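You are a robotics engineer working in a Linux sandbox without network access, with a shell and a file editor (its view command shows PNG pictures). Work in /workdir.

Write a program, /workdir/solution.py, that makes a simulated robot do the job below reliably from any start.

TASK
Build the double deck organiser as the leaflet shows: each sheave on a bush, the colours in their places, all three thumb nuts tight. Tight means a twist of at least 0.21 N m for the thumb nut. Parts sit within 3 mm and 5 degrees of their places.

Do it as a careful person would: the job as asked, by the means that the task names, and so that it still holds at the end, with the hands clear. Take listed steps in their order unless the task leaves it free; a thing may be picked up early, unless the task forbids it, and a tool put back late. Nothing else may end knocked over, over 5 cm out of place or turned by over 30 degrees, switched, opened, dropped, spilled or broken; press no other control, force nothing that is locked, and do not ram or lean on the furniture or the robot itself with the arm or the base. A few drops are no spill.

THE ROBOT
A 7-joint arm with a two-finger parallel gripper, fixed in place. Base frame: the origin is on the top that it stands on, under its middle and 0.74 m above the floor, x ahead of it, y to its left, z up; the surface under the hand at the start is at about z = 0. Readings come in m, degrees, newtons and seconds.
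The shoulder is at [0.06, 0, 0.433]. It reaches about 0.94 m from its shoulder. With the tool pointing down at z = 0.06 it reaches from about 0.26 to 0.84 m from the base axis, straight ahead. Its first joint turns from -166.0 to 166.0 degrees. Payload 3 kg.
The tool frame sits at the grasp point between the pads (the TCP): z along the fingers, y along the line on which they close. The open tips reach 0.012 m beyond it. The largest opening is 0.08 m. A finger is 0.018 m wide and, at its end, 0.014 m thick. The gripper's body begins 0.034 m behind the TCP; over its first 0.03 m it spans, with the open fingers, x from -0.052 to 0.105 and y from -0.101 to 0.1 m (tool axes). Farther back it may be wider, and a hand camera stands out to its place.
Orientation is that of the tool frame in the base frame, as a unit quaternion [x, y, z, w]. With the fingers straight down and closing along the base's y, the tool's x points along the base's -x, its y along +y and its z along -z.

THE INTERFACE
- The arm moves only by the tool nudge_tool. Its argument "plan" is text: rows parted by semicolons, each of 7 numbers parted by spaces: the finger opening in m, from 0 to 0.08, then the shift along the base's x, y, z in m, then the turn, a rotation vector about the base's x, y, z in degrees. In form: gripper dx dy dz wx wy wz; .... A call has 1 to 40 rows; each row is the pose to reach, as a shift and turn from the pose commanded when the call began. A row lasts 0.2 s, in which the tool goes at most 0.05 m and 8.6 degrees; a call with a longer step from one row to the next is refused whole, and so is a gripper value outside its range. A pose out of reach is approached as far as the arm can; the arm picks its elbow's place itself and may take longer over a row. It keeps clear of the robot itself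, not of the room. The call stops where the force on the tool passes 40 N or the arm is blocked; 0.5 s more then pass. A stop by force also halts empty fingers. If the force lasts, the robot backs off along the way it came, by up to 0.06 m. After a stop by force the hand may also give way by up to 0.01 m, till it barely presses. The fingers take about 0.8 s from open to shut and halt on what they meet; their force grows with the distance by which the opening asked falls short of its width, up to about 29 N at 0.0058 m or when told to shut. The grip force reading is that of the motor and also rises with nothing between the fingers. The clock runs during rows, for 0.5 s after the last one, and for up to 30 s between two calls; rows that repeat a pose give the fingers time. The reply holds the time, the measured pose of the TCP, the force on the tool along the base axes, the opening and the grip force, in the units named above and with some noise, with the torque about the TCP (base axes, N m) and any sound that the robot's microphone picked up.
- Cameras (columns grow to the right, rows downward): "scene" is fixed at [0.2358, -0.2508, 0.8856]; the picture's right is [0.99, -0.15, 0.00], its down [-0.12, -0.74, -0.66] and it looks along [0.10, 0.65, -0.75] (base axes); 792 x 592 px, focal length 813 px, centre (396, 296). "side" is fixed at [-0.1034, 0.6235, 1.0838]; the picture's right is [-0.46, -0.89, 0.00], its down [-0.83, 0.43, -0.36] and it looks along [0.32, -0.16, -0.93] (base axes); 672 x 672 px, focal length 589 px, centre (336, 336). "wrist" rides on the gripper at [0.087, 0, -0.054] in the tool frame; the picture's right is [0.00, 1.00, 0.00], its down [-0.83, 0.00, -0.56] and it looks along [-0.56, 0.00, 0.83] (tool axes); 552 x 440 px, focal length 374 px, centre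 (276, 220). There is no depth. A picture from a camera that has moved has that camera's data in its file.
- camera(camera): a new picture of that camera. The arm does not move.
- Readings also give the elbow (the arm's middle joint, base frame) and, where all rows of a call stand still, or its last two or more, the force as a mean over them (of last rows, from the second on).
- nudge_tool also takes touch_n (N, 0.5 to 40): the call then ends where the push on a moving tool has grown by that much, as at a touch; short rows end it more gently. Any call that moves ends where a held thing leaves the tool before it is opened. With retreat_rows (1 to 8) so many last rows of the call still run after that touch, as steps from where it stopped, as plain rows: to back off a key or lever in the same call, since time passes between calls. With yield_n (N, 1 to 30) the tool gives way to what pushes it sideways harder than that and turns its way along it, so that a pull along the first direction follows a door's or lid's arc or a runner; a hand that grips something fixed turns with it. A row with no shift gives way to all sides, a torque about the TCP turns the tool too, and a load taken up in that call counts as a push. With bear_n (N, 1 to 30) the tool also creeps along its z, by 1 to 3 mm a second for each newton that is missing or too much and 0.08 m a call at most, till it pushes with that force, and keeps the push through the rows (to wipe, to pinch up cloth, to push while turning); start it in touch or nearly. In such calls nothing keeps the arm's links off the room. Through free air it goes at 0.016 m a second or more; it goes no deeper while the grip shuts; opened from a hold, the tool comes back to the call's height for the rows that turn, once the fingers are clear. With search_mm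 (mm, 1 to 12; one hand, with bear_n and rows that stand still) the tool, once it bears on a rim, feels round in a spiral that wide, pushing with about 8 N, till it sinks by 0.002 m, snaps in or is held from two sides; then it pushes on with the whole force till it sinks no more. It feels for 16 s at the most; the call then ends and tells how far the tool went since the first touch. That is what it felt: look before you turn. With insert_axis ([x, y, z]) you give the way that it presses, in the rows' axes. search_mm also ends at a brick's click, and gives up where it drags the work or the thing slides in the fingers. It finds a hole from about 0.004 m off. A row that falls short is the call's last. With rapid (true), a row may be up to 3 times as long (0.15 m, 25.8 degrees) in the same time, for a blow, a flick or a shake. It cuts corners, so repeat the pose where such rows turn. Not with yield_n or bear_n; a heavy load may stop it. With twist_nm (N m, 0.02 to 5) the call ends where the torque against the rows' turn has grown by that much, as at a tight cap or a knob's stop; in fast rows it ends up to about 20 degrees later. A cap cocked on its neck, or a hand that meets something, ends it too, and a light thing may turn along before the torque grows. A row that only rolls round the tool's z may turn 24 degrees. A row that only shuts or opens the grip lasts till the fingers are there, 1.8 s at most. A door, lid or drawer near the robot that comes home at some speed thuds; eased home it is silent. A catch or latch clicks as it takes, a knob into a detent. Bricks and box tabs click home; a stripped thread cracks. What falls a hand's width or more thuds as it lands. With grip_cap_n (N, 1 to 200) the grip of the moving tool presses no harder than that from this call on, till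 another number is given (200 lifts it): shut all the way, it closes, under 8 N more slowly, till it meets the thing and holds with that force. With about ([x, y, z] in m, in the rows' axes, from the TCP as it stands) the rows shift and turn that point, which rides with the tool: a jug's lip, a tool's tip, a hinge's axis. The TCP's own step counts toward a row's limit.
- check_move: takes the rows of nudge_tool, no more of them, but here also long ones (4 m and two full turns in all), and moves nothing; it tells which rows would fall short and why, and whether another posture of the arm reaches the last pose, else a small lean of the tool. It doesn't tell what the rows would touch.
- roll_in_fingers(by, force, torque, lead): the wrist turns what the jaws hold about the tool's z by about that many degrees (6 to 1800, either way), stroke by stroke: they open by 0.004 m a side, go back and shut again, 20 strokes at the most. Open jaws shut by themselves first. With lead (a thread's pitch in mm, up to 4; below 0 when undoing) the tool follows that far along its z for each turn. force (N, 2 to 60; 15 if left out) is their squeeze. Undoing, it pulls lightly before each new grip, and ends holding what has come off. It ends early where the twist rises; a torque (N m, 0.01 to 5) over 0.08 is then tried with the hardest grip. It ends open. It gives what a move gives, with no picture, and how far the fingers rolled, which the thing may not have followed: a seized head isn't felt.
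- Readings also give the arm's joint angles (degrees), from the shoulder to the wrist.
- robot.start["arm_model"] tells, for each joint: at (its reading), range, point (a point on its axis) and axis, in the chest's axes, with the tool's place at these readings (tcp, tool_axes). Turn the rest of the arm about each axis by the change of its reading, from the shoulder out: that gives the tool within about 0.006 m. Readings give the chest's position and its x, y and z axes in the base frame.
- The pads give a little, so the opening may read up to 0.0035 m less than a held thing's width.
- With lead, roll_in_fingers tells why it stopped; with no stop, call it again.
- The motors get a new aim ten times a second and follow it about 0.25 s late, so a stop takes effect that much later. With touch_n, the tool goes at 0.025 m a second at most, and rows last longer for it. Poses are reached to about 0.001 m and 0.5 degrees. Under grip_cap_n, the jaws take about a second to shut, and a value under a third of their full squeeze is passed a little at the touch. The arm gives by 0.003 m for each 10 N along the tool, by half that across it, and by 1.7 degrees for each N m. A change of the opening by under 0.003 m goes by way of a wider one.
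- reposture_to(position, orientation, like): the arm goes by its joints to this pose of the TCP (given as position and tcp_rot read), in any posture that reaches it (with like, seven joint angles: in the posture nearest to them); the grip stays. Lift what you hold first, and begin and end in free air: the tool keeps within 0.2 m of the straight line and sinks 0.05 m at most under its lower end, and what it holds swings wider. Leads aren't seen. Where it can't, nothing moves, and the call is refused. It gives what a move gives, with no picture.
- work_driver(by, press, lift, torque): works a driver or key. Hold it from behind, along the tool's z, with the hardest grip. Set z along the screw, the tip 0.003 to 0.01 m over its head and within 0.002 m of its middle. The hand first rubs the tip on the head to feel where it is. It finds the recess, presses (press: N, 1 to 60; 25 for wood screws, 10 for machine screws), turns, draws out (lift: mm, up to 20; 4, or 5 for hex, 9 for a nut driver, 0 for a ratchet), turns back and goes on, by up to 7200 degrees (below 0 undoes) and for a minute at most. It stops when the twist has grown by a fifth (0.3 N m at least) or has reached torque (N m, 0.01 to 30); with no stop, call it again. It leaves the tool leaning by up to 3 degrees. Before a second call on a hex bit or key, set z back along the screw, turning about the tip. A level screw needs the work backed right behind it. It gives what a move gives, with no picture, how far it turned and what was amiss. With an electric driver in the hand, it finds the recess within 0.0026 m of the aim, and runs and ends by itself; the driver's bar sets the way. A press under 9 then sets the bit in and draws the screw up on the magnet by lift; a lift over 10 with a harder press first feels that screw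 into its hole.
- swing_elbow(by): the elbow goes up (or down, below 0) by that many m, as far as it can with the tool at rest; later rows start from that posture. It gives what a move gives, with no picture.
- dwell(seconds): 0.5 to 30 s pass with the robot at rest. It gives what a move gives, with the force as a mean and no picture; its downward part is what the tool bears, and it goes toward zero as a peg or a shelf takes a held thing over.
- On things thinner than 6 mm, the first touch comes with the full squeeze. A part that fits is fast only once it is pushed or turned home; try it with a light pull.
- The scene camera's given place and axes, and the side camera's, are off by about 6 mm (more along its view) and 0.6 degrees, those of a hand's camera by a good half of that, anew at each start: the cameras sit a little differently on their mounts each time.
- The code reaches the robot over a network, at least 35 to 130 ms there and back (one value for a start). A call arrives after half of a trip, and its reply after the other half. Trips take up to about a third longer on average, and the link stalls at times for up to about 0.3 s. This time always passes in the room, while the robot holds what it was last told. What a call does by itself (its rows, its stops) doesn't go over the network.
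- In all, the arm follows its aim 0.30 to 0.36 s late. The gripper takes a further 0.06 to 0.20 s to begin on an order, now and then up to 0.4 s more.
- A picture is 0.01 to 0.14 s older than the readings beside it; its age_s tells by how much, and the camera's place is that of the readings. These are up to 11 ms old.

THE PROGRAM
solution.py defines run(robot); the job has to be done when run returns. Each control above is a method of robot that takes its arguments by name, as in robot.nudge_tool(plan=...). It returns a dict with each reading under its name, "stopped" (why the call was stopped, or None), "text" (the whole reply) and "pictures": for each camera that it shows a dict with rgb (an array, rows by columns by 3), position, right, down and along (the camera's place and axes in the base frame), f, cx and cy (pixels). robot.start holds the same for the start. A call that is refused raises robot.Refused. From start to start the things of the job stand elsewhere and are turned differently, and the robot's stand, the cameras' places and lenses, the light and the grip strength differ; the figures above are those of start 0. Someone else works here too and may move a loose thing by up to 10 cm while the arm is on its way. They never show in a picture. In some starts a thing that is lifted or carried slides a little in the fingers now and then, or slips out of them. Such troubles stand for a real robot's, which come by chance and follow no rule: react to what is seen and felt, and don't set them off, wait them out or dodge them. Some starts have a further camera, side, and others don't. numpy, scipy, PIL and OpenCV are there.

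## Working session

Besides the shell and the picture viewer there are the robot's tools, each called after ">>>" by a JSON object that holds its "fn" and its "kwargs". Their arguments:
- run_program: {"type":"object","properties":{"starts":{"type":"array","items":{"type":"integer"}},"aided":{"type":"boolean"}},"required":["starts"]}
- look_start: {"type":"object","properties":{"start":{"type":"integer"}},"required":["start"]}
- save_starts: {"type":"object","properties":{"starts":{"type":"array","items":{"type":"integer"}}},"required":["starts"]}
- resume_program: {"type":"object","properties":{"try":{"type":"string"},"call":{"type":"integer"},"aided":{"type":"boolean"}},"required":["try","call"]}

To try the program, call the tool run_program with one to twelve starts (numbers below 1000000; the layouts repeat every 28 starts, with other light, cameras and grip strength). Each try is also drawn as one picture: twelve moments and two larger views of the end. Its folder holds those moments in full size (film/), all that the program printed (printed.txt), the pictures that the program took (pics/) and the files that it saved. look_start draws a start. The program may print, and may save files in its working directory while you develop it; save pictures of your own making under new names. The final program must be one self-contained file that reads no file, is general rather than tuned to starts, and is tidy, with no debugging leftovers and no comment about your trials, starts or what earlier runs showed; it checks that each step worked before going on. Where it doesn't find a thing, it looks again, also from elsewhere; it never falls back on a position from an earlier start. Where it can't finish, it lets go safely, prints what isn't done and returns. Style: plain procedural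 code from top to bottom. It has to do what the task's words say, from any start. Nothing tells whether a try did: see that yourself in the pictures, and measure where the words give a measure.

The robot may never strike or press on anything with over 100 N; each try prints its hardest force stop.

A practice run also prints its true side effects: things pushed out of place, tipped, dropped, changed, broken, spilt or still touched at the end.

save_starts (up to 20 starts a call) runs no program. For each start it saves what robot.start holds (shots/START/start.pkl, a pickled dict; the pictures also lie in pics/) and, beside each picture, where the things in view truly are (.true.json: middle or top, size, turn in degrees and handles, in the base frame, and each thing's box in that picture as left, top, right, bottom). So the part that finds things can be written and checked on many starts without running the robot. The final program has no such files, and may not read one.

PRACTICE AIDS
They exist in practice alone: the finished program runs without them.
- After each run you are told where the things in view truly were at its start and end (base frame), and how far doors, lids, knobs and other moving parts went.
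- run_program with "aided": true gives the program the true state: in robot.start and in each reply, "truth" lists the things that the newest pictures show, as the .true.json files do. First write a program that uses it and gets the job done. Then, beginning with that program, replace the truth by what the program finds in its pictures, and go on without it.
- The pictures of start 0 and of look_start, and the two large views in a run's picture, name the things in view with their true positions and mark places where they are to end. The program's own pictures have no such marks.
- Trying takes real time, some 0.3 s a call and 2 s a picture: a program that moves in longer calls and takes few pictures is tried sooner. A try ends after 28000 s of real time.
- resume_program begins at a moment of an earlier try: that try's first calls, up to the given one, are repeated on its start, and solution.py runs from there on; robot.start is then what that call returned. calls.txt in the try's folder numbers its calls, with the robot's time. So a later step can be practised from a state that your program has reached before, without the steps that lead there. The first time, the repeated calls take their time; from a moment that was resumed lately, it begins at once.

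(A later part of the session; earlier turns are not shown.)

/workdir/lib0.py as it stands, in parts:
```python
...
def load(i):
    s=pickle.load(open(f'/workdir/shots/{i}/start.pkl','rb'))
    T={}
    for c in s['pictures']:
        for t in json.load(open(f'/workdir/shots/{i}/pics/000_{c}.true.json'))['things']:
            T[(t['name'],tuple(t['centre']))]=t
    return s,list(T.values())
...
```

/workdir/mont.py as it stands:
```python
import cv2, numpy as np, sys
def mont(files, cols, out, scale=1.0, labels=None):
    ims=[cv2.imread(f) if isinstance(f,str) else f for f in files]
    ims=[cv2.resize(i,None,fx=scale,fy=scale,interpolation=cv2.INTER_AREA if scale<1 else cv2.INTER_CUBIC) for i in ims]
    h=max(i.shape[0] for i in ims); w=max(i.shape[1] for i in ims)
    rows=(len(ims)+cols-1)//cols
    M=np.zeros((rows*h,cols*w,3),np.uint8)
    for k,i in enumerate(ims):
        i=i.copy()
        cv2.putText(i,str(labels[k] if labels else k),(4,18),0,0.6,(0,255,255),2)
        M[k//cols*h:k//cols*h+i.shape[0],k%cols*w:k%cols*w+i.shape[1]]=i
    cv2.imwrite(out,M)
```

```bash
cd /workdir; for s in 0 1 4 5 6 7; do echo "== $s"; cat runs/017_start$s/printed.txt | tail -12 | cut -c1-200; grep -n "^#" runs/017_start$s/log.txt | grep -E "lying|searched|twist|search |shift=None" | cut -c1-220; done
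```

```text
== 0
the bush left the fingers
the bush left the fingers
the middle plate left the fingers
the bush left the fingers
the bush left the fingers
the black sheave left the fingers
the organiser is built and its nuts are tight
40:#5 searched name=bush missing=False
61:#9 searched name=bush missing=False
234:#49 searched name=middle plate missing=False
278:#59 searched name=bush missing=False
328:#69 searched name=bush missing=False
448:#97 searched name=black sheave missing=False
526:#113 close shift=None score=None
534:#114 searched name=nut missing=False
559:#122 roll rolled=392.0 stopped=the twist at the wrist rose to the torque asked for pose=[ 0.3749  0.4872  0.0797 62.2614 -0.5108]
562:#123 twist before=0.16 turned=-0.26 stopped=stopped in row 7: the torque grew by the amount asked; the commanded pose is now the measured one after=-0.03
598:#135 roll rolled=212.0 stopped=the twist at the wrist rose to the torque asked for pose=[ 0.3749  0.4252  0.0799 58.5656  0.0439]
601:#136 twist before=0.12 turned=-0.26 stopped=stopped in row 4: the torque grew by the amount asked; the commanded pose is now the measured one after=0.01
635:#147 roll rolled=191.0 stopped=the twist at the wrist rose to the torque asked for pose=[ 0.3751  0.3635  0.0794 62.9297 -0.2553]
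638:#148 twist before=0.06 turned=-8.0 stopped=None after=0.14
659:#153 roll rolled=567.0 stopped=the twist at the wrist rose to the torque asked for pose=[ 0.375   0.3631  0.0804 66.9987 -0.0955]
662:#154 twist before=-0.03 turned=-8.0 stopped=None after=0.32
667:#156 roll rolled=415.0 stopped=the twist at the wrist rose to the torque asked for pose=[ 0.3748  0.3631  0.0799 30.4897  0.4421]
670:#157 twist before=0.14 turned=-0.83 stopped=stopped in row 9: the torque grew by the amount asked; the commanded pose is now the measured one after=0.1
== 1
the bush left the fingers
the bush left the fingers
the nut left the fingers
the organiser is built and its nuts are tight
64:#10 close shift=None score=None
107:#20 searched name=bush missing=False
266:#51 searched name=middle plate missing=False
305:#60 close shift=None score=None
312:#61 searched name=bush missing=False
428:#85 searched name=bush missing=False
566:#118 close shift=None score=None
574:#119 searched name=nut missing=False
578:#120 close shift=None score=None
584:#121 searched name=nut missing=False
608:#129 roll rolled=311.0 stopped=the twist at the wrist rose to the torque asked for pose=[  0.3749   0.4872   0.0786 -35.1663   0.7249]
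611:#130 twist before=0.09 turned=-0.58 stopped=stopped in row 6: the torque grew by the amount asked; the commanded pose is now the measured one after=-0.05
641:#135 searched name=nut missing=False
667:#143 roll rolled=245.0 stopped=the twist at the wrist rose to the torque asked for pose=[ 0.3752  0.425   0.0787 24.4858  0.3604]
670:#144 twist before=0.13 turned=-1.64 stopped=stopped in row 13: the torque grew by the amount asked; the commanded pose is now the measured one after=-0.07
700:#153 roll rolled=465.0 stopped=the twist at the wrist rose to the torque asked for pose=[  0.3751   0.3631   0.0771 -29.6563  -0.0586]
703:#154 twist before=0.06 turned=-3.95 stopped=stopped in row 22: the torque grew by the amount asked; the commanded pose is now the measured one after=0.02
== 4
the nut left the fingers
not done: nut
45:#8 search n=1 stopped=stopped in row 3: it sank and bears again, or is held from two sides; the commanded pose is now the measured one under=0.0296
126:#29 search n=1 stopped=stopped in row 3: it sank and bears again, or is held from two sides; the commanded pose is now the measured one under=0.0288
418:#98 searched name=nut missing=False
442:#106 roll rolled=239.0 stopped=the twist at the wrist rose to the torque asked for pose=[ 0.3745  0.487   0.081  35.891   0.0737]
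445:#107 twist before=0.1 turned=-4.09 stopped=stopped in row 25: the torque grew by the amount asked; the commanded pose is now the measured one after=0.07
456:#109 close shift=None score=None
465:#110 searched name=nut missing=False
490:#119 roll rolled=213.0 stopped=the twist at the wrist rose to the torque asked for pose=[ 0.3748  0.4249  0.0773 56.2053  0.6134]
493:#120 twist before=-0.11 turned=-8.0 stopped=None after=0.13
496:#121 roll rolled=147.0 stopped=the twist at the wrist rose to the torque asked for pose=[ 0.3749  0.4255  0.0793 77.909   0.3563]
499:#122 twist before=-0.12 turned=-5.31 stopped=stopped in row 31: the torque grew by the amount asked; the commanded pose is now the measured one after=0.0
== 5
the organiser is built and its nuts are tight
389:#78 searched name=black sheave missing=False
465:#100 roll rolled=206.0 stopped=the twist at the wrist rose to the torque asked for pose=[ 0.3749  0.4366  0.0792 68.3947 -0.6635]
468:#101 twist before=0.19 turned=-1.65 stopped=stopped in row 13: the torque grew by the amount asked; the commanded pose is now the measured one after=-0.06
504:#112 roll rolled=283.0 stopped=the twist at the wrist rose to the torque asked for pose=[  0.3759   0.3749   0.0821 -17.2485   0.    ]
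507:#113 twist before=-0.14 turned=-4.31 stopped=stopped in row 28: the torque grew by the amount asked; the commanded pose is now the measured one after=0.03
519:#115 close shift=None score=None
526:#116 searched name=nut missing=False
549:#124 roll rolled=230.0 stopped=the twist at the wrist rose to the torque asked for pose=[ 0.3747  0.3129  0.0798 21.789  -0.4934]
552:#125 twist before=-0.02 turned=-6.05 stopped=stopped in row 35: the torque grew by the amount asked; the commanded pose is now the measured one after=-0.03
== 6
the bush left the fingers
the bush left the fingers
the red sheave left the fingers
the red sheave left the fingers
not done: red sheave, white sheave, green sheave, middle plate, bush, bush, bush, yellow sheave, blue sheave, black sheave, cover plate, nut, nut, nut
66:#11 lying scores=[np.float64(0.71), np.float64(0.71), np.float64(0.71), np.float64(0.71)]
67:#12 searched name=bush missing=False
112:#21 close shift=None score=None
118:#22 lying scores=[np.float64(0.73), np.float64(0.52), np.float64(0.52), np.float64(0.52)]
119:#23 searched name=bush missing=False
209:#26 searched name=bush missing=True
243:#27 searched name=bush missing=True
287:#38 searched name=red sheave missing=False
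308:#42 lying scores=[np.float64(0.32), np.float64(0.32), np.float64(0.32), np.float64(0.32)]
309:#43 searched name=red sheave missing=True
329:#44 searched name=red sheave missing=False
345:#47 close shift=None score=None
352:#48 lying scores=[np.float64(0.41), np.float64(0.41), np.float64(0.41), np.float64(0.36)]
353:#49 searched name=red sheave missing=True
373:#50 searched name=red sheave missing=False
376:#51 close shift=None score=None
382:#52 lying scores=[np.float64(0.43), np.float64(0.43), np.float64(0.43), np.float64(0.43)]
383:#53 searched name=red sheave missing=True
404:#54 searched name=red sheave missing=False
407:#55 close shift=None score=None
413:#56 lying scores=[np.float64(0.45), np.float64(0.45), np.float64(0.45), np.float64(0.45)]
414:#57 searched name=red sheave missing=True
435:#58 searched name=red sheave missing=False
451:#61 close shift=None score=None
457:#62 lying scores=[np.float64(0.45), np.float64(0.45), np.float64(0.45), np.float64(0.45)]
458:#63 searched name=red sheave missing=True
478:#64 searched name=red sheave missing=False
481:#65 close shift=None score=None
488:#66 searched name=red sheave missing=False
491:#67 close shift=None score=None
497:#68 lying scores=[np.float64(0.4), np.float64(0.4), np.float64(0.4), np.float64(0.4)]
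498:#69 searched name=red sheave missing=True
518:#70 searched name=red sheave missing=False
521:#71 close shift=None score=None
527:#72 lying scores=[np.float64(0.41), np.float64(0.41), np.float64(0.41), np.float64(0.41)]
528:#73 searched name=red sheave missing=True
549:#74 searched name=red sheave missing=False
552:#75 close shift=None score=None
== 7
the nut left the fingers
the nut left the fingers
not done: nut
369:#81 searched name=cover plate missing=False
419:#96 roll rolled=239.0 stopped=the twist at the wrist rose to the torque asked for pose=[   0.0794   -0.6098    0.0796 -107.979     0.0253]
422:#97 twist before=-0.05 turned=0.0 stopped=stopped in row 5: the torque grew by the amount asked; the commanded pose is now the measured one after=-0.02
433:#99 close shift=None score=None
439:#100 searched name=nut missing=False
464:#108 roll rolled=207.0 stopped=the twist at the wrist rose to the torque asked for pose=[  0.0355  -0.5661   0.0802 -83.6788  -0.7912]
467:#109 twist before=0.08 turned=-8.0 stopped=None after=0.27
474:#112 roll rolled=209.0 stopped=the twist at the wrist rose to the torque asked for pose=[ 0.0357 -0.5654  0.0827 33.6141  1.0664]
477:#113 twist before=0.13 turned=-0.98 stopped=stopped in row 8: the torque grew by the amount asked; the commanded pose is now the measured one after=-0.01
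503:#118 searched name=nut missing=False
507:#119 close shift=None score=None
514:#120 searched name=nut missing=False
520:#121 close shift=None score=None
528:#122 searched name=nut missing=False
535:#123 close shift=None score=None
543:#124 searched name=nut missing=False
549:#125 close shift=None score=None
556:#126 searched name=nut missing=False
563:#127 close shift=None score=None
570:#128 searched name=nut missing=False
592:#132 searched name=nut missing=False
599:#133 close shift=None score=None
605:#134 searched name=nut missing=False
609:#135 close shift=None score=None
615:#136 searched name=nut missing=False
619:#137 close shift=None score=None
```

```bash
cd /workdir; sed -n '620,680p' runs/017_start0/log.txt | cut -c1-250; echo; sed -n '484,506p' runs/017_start4/log.txt | cut -c1-250
```

```text
  691 nudge 2  t1594/1590 [0.079, 0.5023, 0.1139] F[0.2, -0.7, -0.8] o0.0266 j7 18 el 0.66  
  692 nudge 17  t1599/1595 [0.3753, 0.3637, 0.1138] F[-0.2, 0.1, -0.6] o0.0266 j7 -20 el 0.67  
#141 slide drop=0.0 score=0.53
  694 nudge 4 {'touch_n': 6.0} t1600/1600 [0.3749, 0.3637, 0.1] F[0.3, -0.4, -0.3] o0.0266 j7 -19 el 0.66  
  695 nudge 7 {'touch_n': 8.0} t1602/1602 [0.3753, 0.3646, 0.0921] F[-1.2, -0.5, 0.3] o0.0265 j7 -18 el 0.66 stopped in row 7: TOUCH 
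#142 insert name=nut under=0.0761 force=[-1.2, -0.5, 0.3] off=[0.1 1.1 5.1]
  696 nudge 3 {'touch_n': 8.0} t1604/1604 [0.3749, 0.3634, 0.0875] F[-1.9, -1.3, 1.6] o0.0265 j7 -19 el 0.65  
#143 insert name=nut under=0.0715 force=[-1.9, -1.3, 1.6] off=[-0.4 -1.2  0.5]
  697 roll_ 1 {'force': 15, 'by': 1800, 'torque': 0.3, 'lead': 1.25} t1672/1694 [0.3748, 0.3631, 0.0844] F[0.4, 0.6, 0.1] o0.0418 j7 119 el 0.65  
#144 roll rolled=1090.0 stopped=None pose=[   0.3748    0.3631    0.0844 -100.1407    0.5128]
  698 roll_ 1 {'force': 15, 'by': 1800, 'torque': 0.3, 'lead': 1.25} t1737/1731 [0.3749, 0.363, 0.0801] F[-0.4, -0.1, 0.3] o0.0418 j7 119 el 0.64  
#145 roll rolled=900.0 stopped=None pose=[   0.3749    0.363     0.0801 -100.5512    0.3526]
  699 roll_ 1 {'force': 15, 'by': 1800, 'torque': 0.3, 'lead': 1.25} t1808/1810 [0.3748, 0.363, 0.0795] F[1.1, -0.5, 0.4] o0.0419 j7 119 el 0.64  
#146 roll rolled=900.0 stopped=None pose=[   0.3748    0.363     0.0795 -101.1226    0.4841]
  700 roll_ 1 {'force': 15, 'by': 1800, 'torque': 0.3, 'lead': 1.25} t1847/1855 [0.3751, 0.3635, 0.0794] F[-0.5, 0.6, -0.3] o0.043 j7 0 el 0.65 the twist at the wrist rose to the torque asked for 
#147 roll rolled=191.0 stopped=the twist at the wrist rose to the torque asked for pose=[ 0.3751  0.3635  0.0794 62.9297 -0.2553]
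  701 nudge 1  t1849/1859 [0.375, 0.3635, 0.0794] F[-0.3, -0.3, -0.2] o0.0266 j7 0 el 0.65  
  702 nudge 40 {'twist_nm': 0.26} t1862/1885 [0.3751, 0.3635, 0.0794] F[0.6, -1.5, 0.9] o0.0269 j7 6 el 0.65  
#148 twist before=0.06 turned=-8.0 stopped=None after=0.14
  703 nudge 1  t1863/1887 [0.3751, 0.3635, 0.0793] F[0.5, 0.1, -0.4] o0.0399 j7 6 el 0.65  
  704 roll_ 1 {'force': 15, 'by': 1800, 'torque': 0.3, 'lead': 1.25} t1934/1972 [0.3761, 0.362, 0.0834] F[-0.1, -0.5, 0.2] o0.0422 j7 114 el 0.64  
#149 roll rolled=1050.0 stopped=None pose=[  0.3761   0.362    0.0834 -93.4038  -0.574 ]
  705 roll_ 1 {'force': 15, 'by': 1800, 'torque': 0.3, 'lead': 1.25} t2003/2068 [0.375, 0.3626, 0.085] F[1.2, 0.4, 0.0] o0.0426 j7 113 el 0.65  
#150 roll rolled=900.0 stopped=None pose=[  0.375    0.3626   0.085  -91.7823   0.157 ]
  706 nudge 2  t2004/2069 [0.374, 0.3629, 0.1094] F[-0.3, 0.2, 0.7] o0.0426 j7 114 el 0.66  
  707 nudge 19  t2009/2071 [0.3747, 0.3626, 0.1093] F[-0.1, 0.1, 0.9] o0.0138 j7 33 el 0.67  
  708 nudge 18  t2013/2073 [0.3756, 0.3634, 0.1086] F[0.4, -0.8, -0.7] o0.0138 j7 -34 el 0.67  
  709 nudge 1  t2014/2073 [0.3756, 0.3634, 0.1086] F[-0.3, 1.0, 0.0] o0.0138 j7 -34 el 0.67  
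  710 nudge 11 {'touch_n': 6.0} t2017/2076 [0.3757, 0.3625, 0.0911] F[0.5, 0.0, 0.9] o0.0138 j7 -33 el 0.66 stopped in row 11: TOUCH 
#151 feel name=nut excess=0.1 force=[0.5, 0.0, 0.9] touched=True
  711 nudge 3  t2018/2078 [0.3752, 0.3625, 0.1208] F[-0.3, -0.4, 1.2] o0.0138 j7 -34 el 0.68  
  712 nudge 1  t2020/2078 [0.3751, 0.3624, 0.1207] F[-0.4, -0.4, -0.4] o0.0415 j7 -34 el 0.68  
  713 nudge 2  t2021/2079 [0.3752, 0.3634, 0.1206] F[-0.3, 0.6, 0.4] o0.0415 j7 -34 el 0.68  
  714 nudge 13 {'touch_n': 6.0} t2024/2081 [0.3753, 0.3629, 0.0789] F[-0.8, -0.6, -0.7] o0.0415 j7 -32 el 0.65  
  715 nudge 1  t2026/2084 [0.3748, 0.3629, 0.0789] F[-2.3, -0.2, -0.6] o0.0267 j7 -32 el 0.65  
  716 roll_ 1 {'force': 15, 'by': -900, 'lead': -1.25} t2097/2186 [0.3748, 0.3626, 0.0823] F[-0.6, 0.2, 0.5] o0.042 j7 -184 el 0.61  
#152 roll rolled=-731.0 stopped=None pose=[  0.3748   0.3626   0.0823 280.3888   0.0734]
  717 nudge 1  t2099/2188 [0.3748, 0.3626, 0.0823] F[-0.5, -0.1, 0.5] o0.0267 j7 -184 el 0.61  
  718 roll_ 1 {'force': 15, 'by': 1800, 'torque': 0.3, 'lead': 1.25} t2142/2235 [0.375, 0.3631, 0.0804] F[0.3, -0.7, 0.4] o0.0415 j7 -0 el 0.65 the twist at the wrist rose to the torque asked for 
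#153 roll rolled=567.0 stopped=the twist at the wrist rose to the torque asked for pose=[ 0.375   0.3631  0.0804 66.9987 -0.0955]
  719 nudge 1  t2143/2238 [0.375, 0.3631, 0.0803] F[0.5, 0.0, 1.1] o0.0266 j7 -0 el 0.65  
  720 nudge 40 {'twist_nm': 0.29000000000000004} t2157/2272 [0.375, 0.3632, 0.0804] F[0.0, 0.2, 0.1] o0.0268 j7 5 el 0.65  
#154 twist before=-0.03 turned=-8.0 stopped=None after=0.32
  721 nudge 1  t2158/2273 [0.3748, 0.3632, 0.0815] F[-0.2, 0.8, -0.7] o0.0397 j7 6 el 0.65  
  722 roll_ 1 {'force': 15, 'by': 1800, 'torque': 0.3, 'lead': 1.25} t2228/2365 [0.375, 0.3624, 0.0809] F[-0.5, -0.1, -0.6] o0.042 j7 112 el 0.64  
#155 roll rolled=870.0 stopped=None pose=[  0.375    0.3624   0.0809 -90.324    0.2429]
  723 roll_ 1 {'force': 15, 'by': 1800, 'torque': 0.3, 'lead': 1.25} t2278/2428 [0.3748, 0.3631, 0.0799] F[-0.2, -0.5, 0.3] o0.0418 j7 23 el 0.65 the twist at the wrist rose to the torque asked for 
#156 roll rolled=415.0 stopped=the twist at the wrist rose to the torque asked for pose=[ 0.3748  0.3631  0.0799 30.4897  0.4421]
  724 nudge 1  t2280/2432 [0.3747, 0.3631, 0.0799] F[2.5, 1.3, -0.6] o0.0268 j7 23 el 0.65  
  725 nudge 40 {'twist_nm': 0.26} t2283/2443 [0.3747, 0.363, 0.0798] F[0.2, 0.5, -0.2] o0.0268 j7 23 el 0.65 stopped in row 9: the torque grew by the amount asked; the commanded pose is now the measured one 
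#157 twist before=0.14 turned=-0.83 stopped=stopped in row 9: the torque grew by the amount asked; the commanded pose is now the measured one after=0.1
  726 nudge 1  t2285/2446 [0.3747, 0.363, 0.0798] F[0.7, -0.4, 0.1] o0.0406 j7 24 el 0.65  
  727 nudge 3  t2286/2447 [0.3747, 0.3624, 0.1085] F[0.1, 1.1, 0.0] o0.0406 j7 23 el 0.67  
  728 nudge 13  t2290/2448 [0.375, 0.3635, 0.1083] F[0.9, -0.6, 0.1] o0.0139 j7 -23 el 0.67  
  729 nudge 1  t2290/2449 [0.3751, 0.3635, 0.1083] F[-0.2, 0.2, 0.1] o0.0139 j7 -23 el 0.67  
  730 nudge 11 {'touch_n': 6.0} t2294/2451 [0.3748, 0.3633, 0.0913] F[-0.7, 0.0, 0.8] o0.0139 j7 -22 el 0.65 stopped in row 11: TOUCH 
#158 feel name=nut excess=0.3 force=[-0.7, 0.0, 0.8] touched=True
  731 nudge 3  t2295/2453 [0.3756, 0.3634, 0.1196] F[0.0, -0.4, 0.4] o0.0139 j7 -24 el 0.67  
  732 nudge 7  t2297/2454 [0.3751, 0.3636, 0.1996] F[-0.4, 0.0, 0.1] o0.0139 j7 -31 el 0.72  

#116 insert name=nut under=0.0712 force=[2.2, -1.5, -0.8] off=[-0.2 -1.3  0.2]
  523 roll_ 1 {'force': 15, 'by': 1800, 'torque': 0.3, 'lead': 1.25} t1071/1083 [0.375, 0.425, 0.0816] F[0.2, 0.4, 0.2] o0.0421 j7 120 el 0.63  
#117 roll rolled=1080.0 stopped=None pose=[  0.375    0.425    0.0816 -89.8388  -0.4049]
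  524 roll_ 1 {'force': 15, 'by': 1800, 'torque': 0.3, 'lead': 1.25} t1135/1126 [0.375, 0.4251, 0.0783] F[0.2, -0.5, 0.1] o0.0421 j7 119 el 0.62  
#118 roll rolled=900.0 stopped=None pose=[  0.375    0.4251   0.0783 -90.0009  -0.2431]
  525 roll_ 1 {'force': 15, 'by': 1800, 'torque': 0.3, 'lead': 1.25} t1173/1168 [0.3748, 0.4249, 0.0773] F[-0.8, 0.1, 0.3] o0.043 j7 8 el 0.63 the twist at the wrist rose to the torque asked for 
#119 roll rolled=213.0 stopped=the twist at the wrist rose to the torque asked for pose=[ 0.3748  0.4249  0.0773 56.2053  0.6134]
  526 nudge 1  t1175/1171 [0.3749, 0.4249, 0.0773] F[1.6, -0.2, -0.5] o0.0268 j7 8 el 0.63  
  527 nudge 40 {'twist_nm': 0.37} t1189/1210 [0.3748, 0.4249, 0.0774] F[-0.1, 0.5, -2.2] o0.0268 j7 14 el 0.63  
#120 twist before=-0.11 turned=-8.0 stopped=None after=0.13
  528 nudge 1  t1191/1212 [0.375, 0.4253, 0.0787] F[-0.1, -0.5, -1.0] o0.0396 j7 14 el 0.63  
  529 roll_ 1 {'force': 15, 'by': 1800, 'torque': 0.3, 'lead': 1.25} t1220/1254 [0.3749, 0.4255, 0.0793] F[-0.8, 0.1, 0.6] o0.0418 j7 -8 el 0.63 the twist at the wrist rose to the torque asked for 
#121 roll rolled=147.0 stopped=the twist at the wrist rose to the torque asked for pose=[ 0.3749  0.4255  0.0793 77.909   0.3563]
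  530 nudge 1  t1222/1257 [0.3748, 0.4256, 0.0794] F[-3.5, -1.1, 1.9] o0.0266 j7 -8 el 0.63  
  531 nudge 40 {'twist_nm': 0.38} t1232/1287 [0.3749, 0.4257, 0.0794] F[-0.8, -0.5, 0.5] o0.0266 j7 -4 el 0.63 stopped in row 31: the torque grew by the amount asked; the commanded pose is now the measured one 
#122 twist before=-0.12 turned=-5.31 stopped=stopped in row 31: the torque grew by the amount asked; the commanded pose is now the measured one after=0.0
  532 nudge 1  t1233/1288 [0.3749, 0.4257, 0.0794] F[0.1, -0.4, 0.0] o0.0408 j7 -4 el 0.63  
  533 nudge 3  t1234/1289 [0.3744, 0.4233, 0.1071] F[0.6, -0.1, 0.9] o0.0408 j7 -5 el 0.65  
  534 nudge 4  t1236/1290 [0.3746, 0.4263, 0.1078] F[0.0, 0.8, -0.5] o0.0138 j7 -19 el 0.65  
  535 nudge 1  t1237/1290 [0.3747, 0.4262, 0.1079] F[0.1, -0.7, 0.2] o0.0138 j7 -19 el 0.65  
  536 nudge 10 {'touch_n': 6.0} t1239/1292 [0.3756, 0.4264, 0.0912] F[-0.6, -1.0, 1.0] o0.0138 j7 -18 el 0.63 stopped in row 10: TOUCH 
#123 feel name=nut excess=0.2 force=[-0.6, -1.0, 1.0] touched=True
  537 nudge 3  t1241/1294 [0.3753, 0.4268, 0.1195] F[-0.1, 0.3, -1.1] o0.0138 j7 -19 el 0.66  
```

```bash
cd /workdir; sed -n '28,135p' runs/017_start6/log.txt | cut -c1-190
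```

```text
  65 nudge 2  t106/206 [0.4319, 0.5342, 0.1005] F[-0.1, 0.0, -0.7] o0.032 j7 33 el 0.58  
  66 nudge 2  t107/207 [0.4324, 0.5337, 0.0995] F[0.4, 0.0, -0.7] o0.032 j7 33 el 0.58  
#3 grip name=bush cost=2.0 aside=0.0 pose=[ 0.4319  0.5338  0.015  10.      0.    ]
  67 nudge 5 {'touch_n': 6.0} t110/208 [0.4318, 0.5337, 0.0352] F[-0.2, 0.4, 0.6] o0.032 j7 33 el 0.54  
  68 nudge 7 {'touch_n': 4.0} t112/209 [0.4321, 0.5331, 0.0149] F[0.0, -0.8, 1.2] o0.032 j7 33 el 0.52  
  69 nudge 1  t113/210 [0.4321, 0.5331, 0.0149] F[0.0, -0.6, -0.3] o0.0188 j7 33 el 0.52  
#4 inhand shift=[-0.18 -0.03 -0.  ] score=0.6
  71 nudge 7  t116/213 [0.4317, 0.5336, 0.1001] F[0.3, 0.8, -0.7] o0.0188 j7 33 el 0.58  
  73 nudge 2  t117/215 [0.4318, 0.5333, 0.1125] F[-0.6, -0.6, -0.6] o0.0188 j7 33 el 0.59  
  74 nudge 17  t121/218 [0.3751, 0.487, 0.1136] F[1.0, -0.7, -0.9] o0.0188 j7 -32 el 0.63  
#5 slide drop=0.0 score=0.61
  76 nudge 4 {'touch_n': 6.0} t123/220 [0.3754, 0.4871, 0.0986] F[0.0, 0.8, 1.5] o0.0188 j7 -32 el 0.63  
  77 nudge 27 {'touch_n': 8.0} t129/226 [0.3746, 0.4867, 0.0458] F[-0.5, 1.7, -0.1] o0.0188 j7 -32 el 0.59  
#6 insert name=bush under=0.0309 force=[-0.5, 1.7, -0.1] off=[-0.2 -0.1  0.3]
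  78 nudge 1  t131/226 [0.3746, 0.4867, 0.0457] F[0.0, -0.3, -0.5] o0.0278 j7 -32 el 0.59  
  79 nudge 2  t132/227 [0.3743, 0.4863, 0.0669] F[0.1, -0.4, 0.0] o0.0278 j7 -32 el 0.61  
  80 nudge 2  t133/228 [0.3743, 0.4863, 0.0669] F[0.5, 0.1, 0.1] o0.0136 j7 -32 el 0.61  
  81 nudge 1  t134/228 [0.3743, 0.4863, 0.0669] F[0.3, -0.4, 0.5] o0.0136 j7 -32 el 0.61  
  82 nudge 11 {'touch_n': 6.0} t137/230 [0.3753, 0.4873, 0.0494] F[0.0, 0.5, 0.3] o0.0136 j7 -32 el 0.59 stopped in row 11: TOUCH 
#7 feel name=bush excess=0.4 force=[0.0, 0.5, 0.3] touched=True
  83 nudge 6  t139/231 [0.3747, 0.4863, 0.1196] F[0.5, -0.4, -0.5] o0.0136 j7 -32 el 0.64  
  85 nudge 10  t142/233 [0.2586, 0.3408, 0.1193] F[0.3, -0.3, -0.1] o0.0136 j7 -20 el 0.70  
  86 nudge 2  t143/233 [0.2586, 0.3414, 0.1] F[-0.2, -0.2, -0.4] o0.0136 j7 -20 el 0.69  
  87 nudge 1  t144/234 [0.2585, 0.3413, 0.0999] F[-0.1, -0.2, -0.2] o0.0319 j7 -20 el 0.69  
#8 close shift=[-0.5 -0.5  0. ] score=0.79
  90 nudge 2  t146/236 [0.2586, 0.3413, 0.0999] F[-0.5, -0.7, 0.4] o0.0319 j7 -20 el 0.69  
#9 grip name=bush cost=1.3 aside=0.0 pose=[ 0.2584  0.3407  0.015  80.      0.    ]
  91 nudge 5 {'touch_n': 6.0} t150/238 [0.2582, 0.341, 0.0353] F[-0.4, -0.5, 0.2] o0.0319 j7 -20 el 0.63  
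  92 nudge 7 {'touch_n': 4.0} t152/239 [0.258, 0.3411, 0.0156] F[0.4, -0.1, -0.3] o0.0319 j7 -20 el 0.61  
  93 nudge 1  t153/240 [0.258, 0.3411, 0.0155] F[-0.5, 0.3, -0.8] o0.0191 j7 -20 el 0.61  
#10 inhand shift=[-0.41  0.07  0.  ] score=0.57
  95 nudge 7  t156/242 [0.2586, 0.3403, 0.0975] F[-0.2, 0.1, 0.9] o0.0 j7 -20 el 0.68 stopped in row 7: the held thing left the tool; the commanded pose is now the measured one 
  96 nudge 1  t158/244 [0.2586, 0.3405, 0.0974] F[-0.1, 0.0, -0.5] o0.0801 j7 -20 el 0.68  
  98 nudge 9  t161/245 [0.2579, 0.3404, 0.2663] F[0.9, -0.2, -0.2] o0.0801 j7 -21 el 0.76  
  99 nudge 8  t163/246 [0.3248, 0.2257, 0.2654] F[0.2, -0.4, 1.0] o0.0801 j7 -75 el 0.76  
  102 nudge 2  t165/248 [0.3248, 0.226, 0.2666] F[-0.3, -0.7, -0.1] o0.0801 j7 -75 el 0.76  
  103 nudge 12  t168/250 [0.39, 0.3409, 0.2669] F[-1.1, 0.1, 0.6] o0.0801 j7 -135 el 0.74  
  106 nudge 12  t172/253 [0.324, 0.4543, 0.2663] F[0.2, -0.8, 0.0] o0.0801 j7 -182 el 0.73  
#11 lying scores=[np.float64(0.71), np.float64(0.71), np.float64(0.71), np.float64(0.71)]
#12 searched name=bush missing=False
  109 nudge 17  t191/278 [0.24, 0.3451, 0.267] F[0.1, -0.3, -0.5] o0.0801 j7 -40 el 0.76  
  110 nudge 9  t194/279 [0.2411, 0.3447, 0.1032] F[0.2, 0.0, -0.3] o0.0801 j7 -12 el 0.68  
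  111 nudge 1  t195/280 [0.2411, 0.3447, 0.103] F[0.1, -0.6, -0.5] o0.0258 j7 -12 el 0.68  
  113 nudge 2  t197/281 [0.2412, 0.3446, 0.1274] F[-0.5, 0.3, 0.9] o0.0258 j7 -15 el 0.70  
  114 nudge 10  t199/283 [0.2803, 0.3348, 0.1265] F[0.3, -0.7, -0.4] o0.0258 j7 -82 el 0.70  
  117 nudge 12  t203/288 [0.2537, 0.3094, 0.1275] F[-0.1, 0.1, -0.2] o0.0258 j7 -33 el 0.71  
#13 close shift=[0.2 0.2 0. ] score=0.73
  120 nudge 16  t209/296 [0.2404, 0.3448, 0.1269] F[-0.6, -0.1, 0.3] o0.0258 j7 -16 el 0.69  
  121 nudge 2  t210/297 [0.2409, 0.3443, 0.1027] F[-0.3, 0.3, 0.3] o0.0258 j7 -13 el 0.68  
#14 grip name=bush cost=4.9 aside=0.0 pose=[  0.2406   0.3449   0.0178 170.      45.    ]
  122 nudge 5 {'touch_n': 6.0} t214/300 [0.2409, 0.3449, 0.0375] F[-1.4, 0.2, 0.4] o0.0258 j7 -4 el 0.62  
  123 nudge 6 {'touch_n': 4.0} t216/301 [0.2408, 0.3451, 0.0183] F[-0.5, 0.5, -0.4] o0.0258 j7 -2 el 0.60  
  124 nudge 1  t217/302 [0.2407, 0.3451, 0.0182] F[-0.1, -1.0, 0.5] o0.0 j7 -2 el 0.60  
  125 nudge 1  t218/303 [0.2407, 0.3451, 0.0182] F[0.1, 0.3, -0.4] o0.0321 j7 -2 el 0.60  
  126 nudge 7  t220/304 [0.2401, 0.3453, 0.1031] F[0.1, -1.0, 0.9] o0.0321 j7 -13 el 0.67  
  128 nudge 15  t225/306 [0.3862, 0.5982, 0.1029] F[-0.3, -0.2, 0.7] o0.0321 j7 -76 el 0.56  
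  129 nudge 2  t226/308 [0.386, 0.5985, 0.0999] F[1.0, 0.1, -0.4] o0.0321 j7 -76 el 0.56  
#15 close shift=[1.  0.5 0. ] score=0.89
  132 nudge 2  t228/311 [0.3874, 0.5994, 0.0998] F[0.2, 1.0, 0.1] o0.0321 j7 -76 el 0.56  
#16 grip name=bush cost=1.3 aside=0.0 pose=[  0.3876   0.599    0.015  150.       0.    ]
  133 nudge 5 {'touch_n': 6.0} t232/312 [0.388, 0.5992, 0.0348] F[0.5, -0.5, 0.2] o0.0321 j7 -76 el 0.51  
  134 nudge 6 {'touch_n': 4.0} t234/313 [0.3877, 0.5997, 0.0146] F[0.2, -0.2, 0.0] o0.0321 j7 -76 el 0.50  
  135 nudge 1  t235/315 [0.3877, 0.5996, 0.0145] F[0.0, -0.4, -0.3] o0.0193 j7 -76 el 0.50  
#17 inhand shift=[-0.09 -0.16 -0.  ] score=0.69
  137 nudge 7  t237/318 [0.3875, 0.5997, 0.1002] F[-0.4, -0.1, 0.0] o0.0189 j7 -77 el 0.56  
  139 nudge 2  t238/321 [0.3872, 0.5995, 0.1124] F[0.3, 1.0, -0.8] o0.0189 j7 -77 el 0.57  
  140 nudge 12  t242/326 [0.3745, 0.4249, 0.1126] F[0.0, 0.6, 0.6] o0.0189 j7 -31 el 0.66  
#18 slide drop=0.0 score=0.61
  142 nudge 4 {'touch_n': 6.0} t243/329 [0.375, 0.4252, 0.0983] F[0.0, 0.4, -0.4] o0.0189 j7 -31 el 0.65  
  143 nudge 27 {'touch_n': 8.0} t250/334 [0.3753, 0.4247, 0.0457] F[0.2, 0.9, 0.0] o0.0189 j7 -30 el 0.61  
#19 insert name=bush under=0.0312 force=[0.2, 0.9, 0.0] off=[ 0.4 -0.3  0.2]
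  144 nudge 1  t251/335 [0.3753, 0.4247, 0.0457] F[-0.5, 0.3, 0.6] o0.0281 j7 -30 el 0.61  
  145 nudge 2  t252/336 [0.3749, 0.4245, 0.0671] F[0.7, 0.0, -0.2] o0.0281 j7 -30 el 0.62  
  146 nudge 2  t253/337 [0.3749, 0.4246, 0.0671] F[0.4, -0.4, 0.1] o0.0138 j7 -30 el 0.62  
  147 nudge 1  t254/338 [0.3749, 0.4246, 0.0672] F[0.4, 0.7, 0.2] o0.0138 j7 -30 el 0.62  
  148 nudge 11 {'touch_n': 6.0} t257/340 [0.376, 0.4253, 0.0493] F[-0.6, 0.1, -0.1] o0.0139 j7 -30 el 0.61 stopped in row 11: TOUCH 
#20 feel name=bush excess=0.3 force=[-0.6, 0.1, -0.1] touched=True
  149 nudge 6  t259/341 [0.3752, 0.425, 0.1205] F[-0.1, 0.5, 0.1] o0.0138 j7 -31 el 0.66  
  151 nudge 19  t264/344 [0.2395, 0.3453, 0.1198] F[-0.2, 0.6, 0.0] o0.0138 j7 -15 el 0.69  
  152 nudge 2  t266/345 [0.2404, 0.3445, 0.103] F[-0.4, 0.0, -0.2] o0.0138 j7 -12 el 0.68  
  153 nudge 1  t267/346 [0.2403, 0.3444, 0.1029] F[-0.3, -0.5, -1.1] o0.0259 j7 -12 el 0.68  
  155 nudge 2  t269/347 [0.2402, 0.3444, 0.1265] F[-0.7, -1.3, 0.5] o0.0259 j7 -15 el 0.70  
  156 nudge 10  t271/349 [0.2798, 0.3349, 0.1272] F[0.5, -0.1, 0.0] o0.0259 j7 -84 el 0.70  
  159 nudge 12  t275/352 [0.254, 0.3098, 0.1268] F[0.0, -0.3, -0.3] o0.0259 j7 -35 el 0.71  
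#21 close shift=None score=None
  161 nudge 1  t278/355 [0.2541, 0.3098, 0.1267] F[0.1, -0.5, -0.4] o0.0801 j7 -35 el 0.71  
  163 nudge 7  t280/357 [0.2537, 0.309, 0.2667] F[0.5, 0.3, 1.1] o0.0801 j7 -51 el 0.76  
  164 nudge 5  t282/359 [0.31, 0.2306, 0.2671] F[-0.2, -0.1, -0.2] o0.0801 j7 -78 el 0.76  
  167 nudge 12  t285/362 [0.3766, 0.3444, 0.2666] F[0.3, 0.0, 0.1] o0.0801 j7 -132 el 0.74  
  170 nudge 12  t289/365 [0.31, 0.4581, 0.2667] F[-0.4, 0.5, 0.5] o0.0801 j7 -177 el 0.73  
#22 lying scores=[np.float64(0.73), np.float64(0.52), np.float64(0.52), np.float64(0.52)]
#23 searched name=bush missing=False
  173 nudge 15  t307/389 [0.1532, 0.3599, 0.2664] F[0.3, 0.6, 0.7] o0.0801 j7 -49 el 0.76  
  174 nudge 9  t309/391 [0.1526, 0.3599, 0.1033] F[0.5, 0.3, 0.3] o0.0801 j7 -14 el 0.69  
  175 nudge 1  t311/392 [0.1526, 0.3598, 0.1033] F[-0.9, 0.4, 0.7] o0.0259 j7 -14 el 0.69  
  177 nudge 2  t312/393 [0.1527, 0.359, 0.1268] F[0.1, -0.2, 1.0] o0.0259 j7 -18 el 0.70  
  178 nudge 8  t315/394 [0.192, 0.3602, 0.1267] F[-0.2, 0.0, 0.3] o0.0259 j7 -71 el 0.70  
  181 nudge 12  t318/398 [0.1743, 0.3281, 0.1271] F[0.5, -0.6, -0.6] o0.0259 j7 -15 el 0.71  
#24 close shift=[0.  0.2 0. ] score=0.72
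  184 nudge 14  t324/405 [0.1632, 0.3447, 0.127] F[0.4, -1.0, 0.0] o0.0259 j7 32 el 0.70  
  185 nudge 13  t328/407 [0.1539, 0.3603, 0.1264] F[0.3, 0.8, -0.6] o0.0259 j7 88 el 0.66  
  186 nudge 2  t329/408 [0.1536, 0.3605, 0.1028] F[0.7, 0.5, 0.1] o0.0259 j7 88 el 0.64  
  187 nudge 1  t330/408 [0.1535, 0.3606, 0.1029] F[0.3, 0.7, 0.4] o0.0317 j7 88 el 0.64  
#25 grip name=bush cost=2.4 aside=0.0 pose=[  0.1536   0.3605   0.0177 -10.     -25.    ]
  188 nudge 5 {'touch_n': 6.0} t333/411 [0.1541, 0.3602, 0.0378] F[0.7, 0.0, 0.1] o0.0317 j7 89 el 0.59  
  189 nudge 7 {'touch_n': 4.0} t336/412 [0.1538, 0.3608, 0.0176] F[-0.9, -0.7, 0.5] o0.0317 j7 89 el 0.57  
  190 nudge 1  t337/413 [0.1538, 0.3608, 0.0176] F[0.0, -0.1, -1.8] o0.019 j7 89 el 0.57  
  191 nudge 7  t339/415 [0.1532, 0.3598, 0.1027] F[-1.1, -0.6, 0.3] o0.0002 j7 90 el 0.64  
```

```bash
cd /workdir; sed -n '135,150p' runs/017_start6/log.txt | cut -c1-190; python3 - <<'E'
import pickle,glob,numpy as np,cv2
from mont import mont
np.set_printoptions(suppress=True,precision=3)
T=np.array([pickle.load(open(f,'rb'))['ft_torque'] for f in glob.glob('shots/*/start.pkl')]); print(T.std(0),T.mean(0))
ims=[];lab=[]
for n in ('d011_lying','d013_close','d021_close','d022_lying','d024_close'):
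    d=pickle.load(open(f'runs/017_start6/{n}.pkl','rb'))
    print(n,[ (t['centre'],t['yaw'],t['tilt']) for t in d['truth'] if 'bush' in t['name'] and t['tilt']>10], [(p['at'],p['yaw']) for p in ([d['seen']] if d.get('seen') else d.get('found',[])[:2])])
    for v in d['views'][0][:2]:
        ims.append(v['rgb'][...,::-1]);lab.append(n)
mont(ims,4,'v/m.png',0.7,lab)
E
```

```text
  191 nudge 7  t339/415 [0.1532, 0.3598, 0.1027] F[-1.1, -0.6, 0.3] o0.0002 j7 90 el 0.64  
  192 nudge 1  t341/417 [0.1532, 0.3599, 0.1026] F[0.1, -0.1, -0.1] o0.0797 j7 90 el 0.64  
  193 check would fall short: row 2, 3 (row 2: joint 1, 7 at its end (1 is at the shoulder); short by 0.068 m and 0.0 degrees; another posture of the arm reaches the last p
  194 check would fall short: row 2, 3 (row 2: joint 1, 7 at its end (1 is at the shoulder); short by 0.068 m and 0.0 degrees; another posture of the arm reaches the last p
  195 check would fall short: row 2, 3, 4, 5, 6 (row 2: joint 1, 7 at its end (1 is at the shoulder); short by 0.068 m and 0.0 degrees; another posture of the arm reaches t
  196 check would fall short: row 1, 2 (row 1: joint 1, 7 at its end (1 is at the shoulder); short by 0.047 m and 0.0 degrees; another posture of the arm reaches the last p
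  197 check would fall short: row 1, 2 (row 1: joint 1, 7 at its end (1 is at the shoulder); short by 0.047 m and 0.0 degrees; another posture of the arm reaches the last p
  198 check would fall short: row 1, 2, 3 (row 1: joint 1, 7 at its end (1 is at the shoulder); short by 0.047 m and 0.0 degrees; another posture of the arm reaches the las
  199 check would fall short: row 1, 2 (row 1: joint 1, 7 at its end (1 is at the shoulder); short by 0.047 m and 0.0 degrees; another posture of the arm reaches the last p
  200 check would fall short: row 1, 2 (row 1: joint 1, 7 at its end (1 is at the shoulder); short by 0.047 m and 0.0 degrees; another posture of the arm reaches the last p
  201 check would fall short: row 1, 2, 3 (row 1: joint 1, 7 at its end (1 is at the shoulder); short by 0.047 m and 0.0 degrees; another posture of the arm reaches the las
  202 check would fall short: row 1, 2 (row 1: joint 1, 7 at its end (1 is at the shoulder); short by 0.031 m and 0.0 degrees; another posture of the arm reaches the last p
  203 check would fall short: row 1, 2 (row 1: joint 1, 7 at its end (1 is at the shoulder); short by 0.031 m and 0.0 degrees; another posture of the arm reaches the last p
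  204 check would fall short: row 1, 2, 3 (row 1: joint 1, 7 at its end (1 is at the shoulder); short by 0.031 m and 0.0 degrees; another posture of the arm reaches the las
  205 check would fall short: row 1, 2, 3 (row 1: joint 1, 7 at its end (1 is at the shoulder); short by 0.047 m and 0.0 degrees; another posture of the arm reaches the las
  206 check would fall short: row 1, 2 (row 1: joint 1, 7 at its end (1 is at the shoulder); short by 0.047 m and 0.0 degrees; another posture of the arm reaches the last p
[0.017 0.016 0.021] [0.002 0.005 0.001]
d011_lying [([0.244, 0.344, 0.01], 79.0, 90)] [(array([0.245, 0.344, 0.   ]), np.float64(-10.0)), (array([0.245, 0.344, 0.   ]), np.float64(-10.0))]
d013_close [([0.244, 0.344, 0.01], 79.0, 90)] [(array([0.245, 0.344, 0.   ]), np.float64(-10.0))]
d021_close [([0.156, 0.36, 0.01], 82.0, 90)] []
d022_lying [([0.156, 0.36, 0.01], 82.0, 90)] [(array([0.11 , 0.359, 0.   ]), np.float64(40.0)), (array([0.11 , 0.359, 0.   ]), np.float64(40.0))]
d024_close [([0.156, 0.36, 0.01], 82.0, 90)] [(array([0.156, 0.36 , 0.   ]), np.float64(-10.0))]
```

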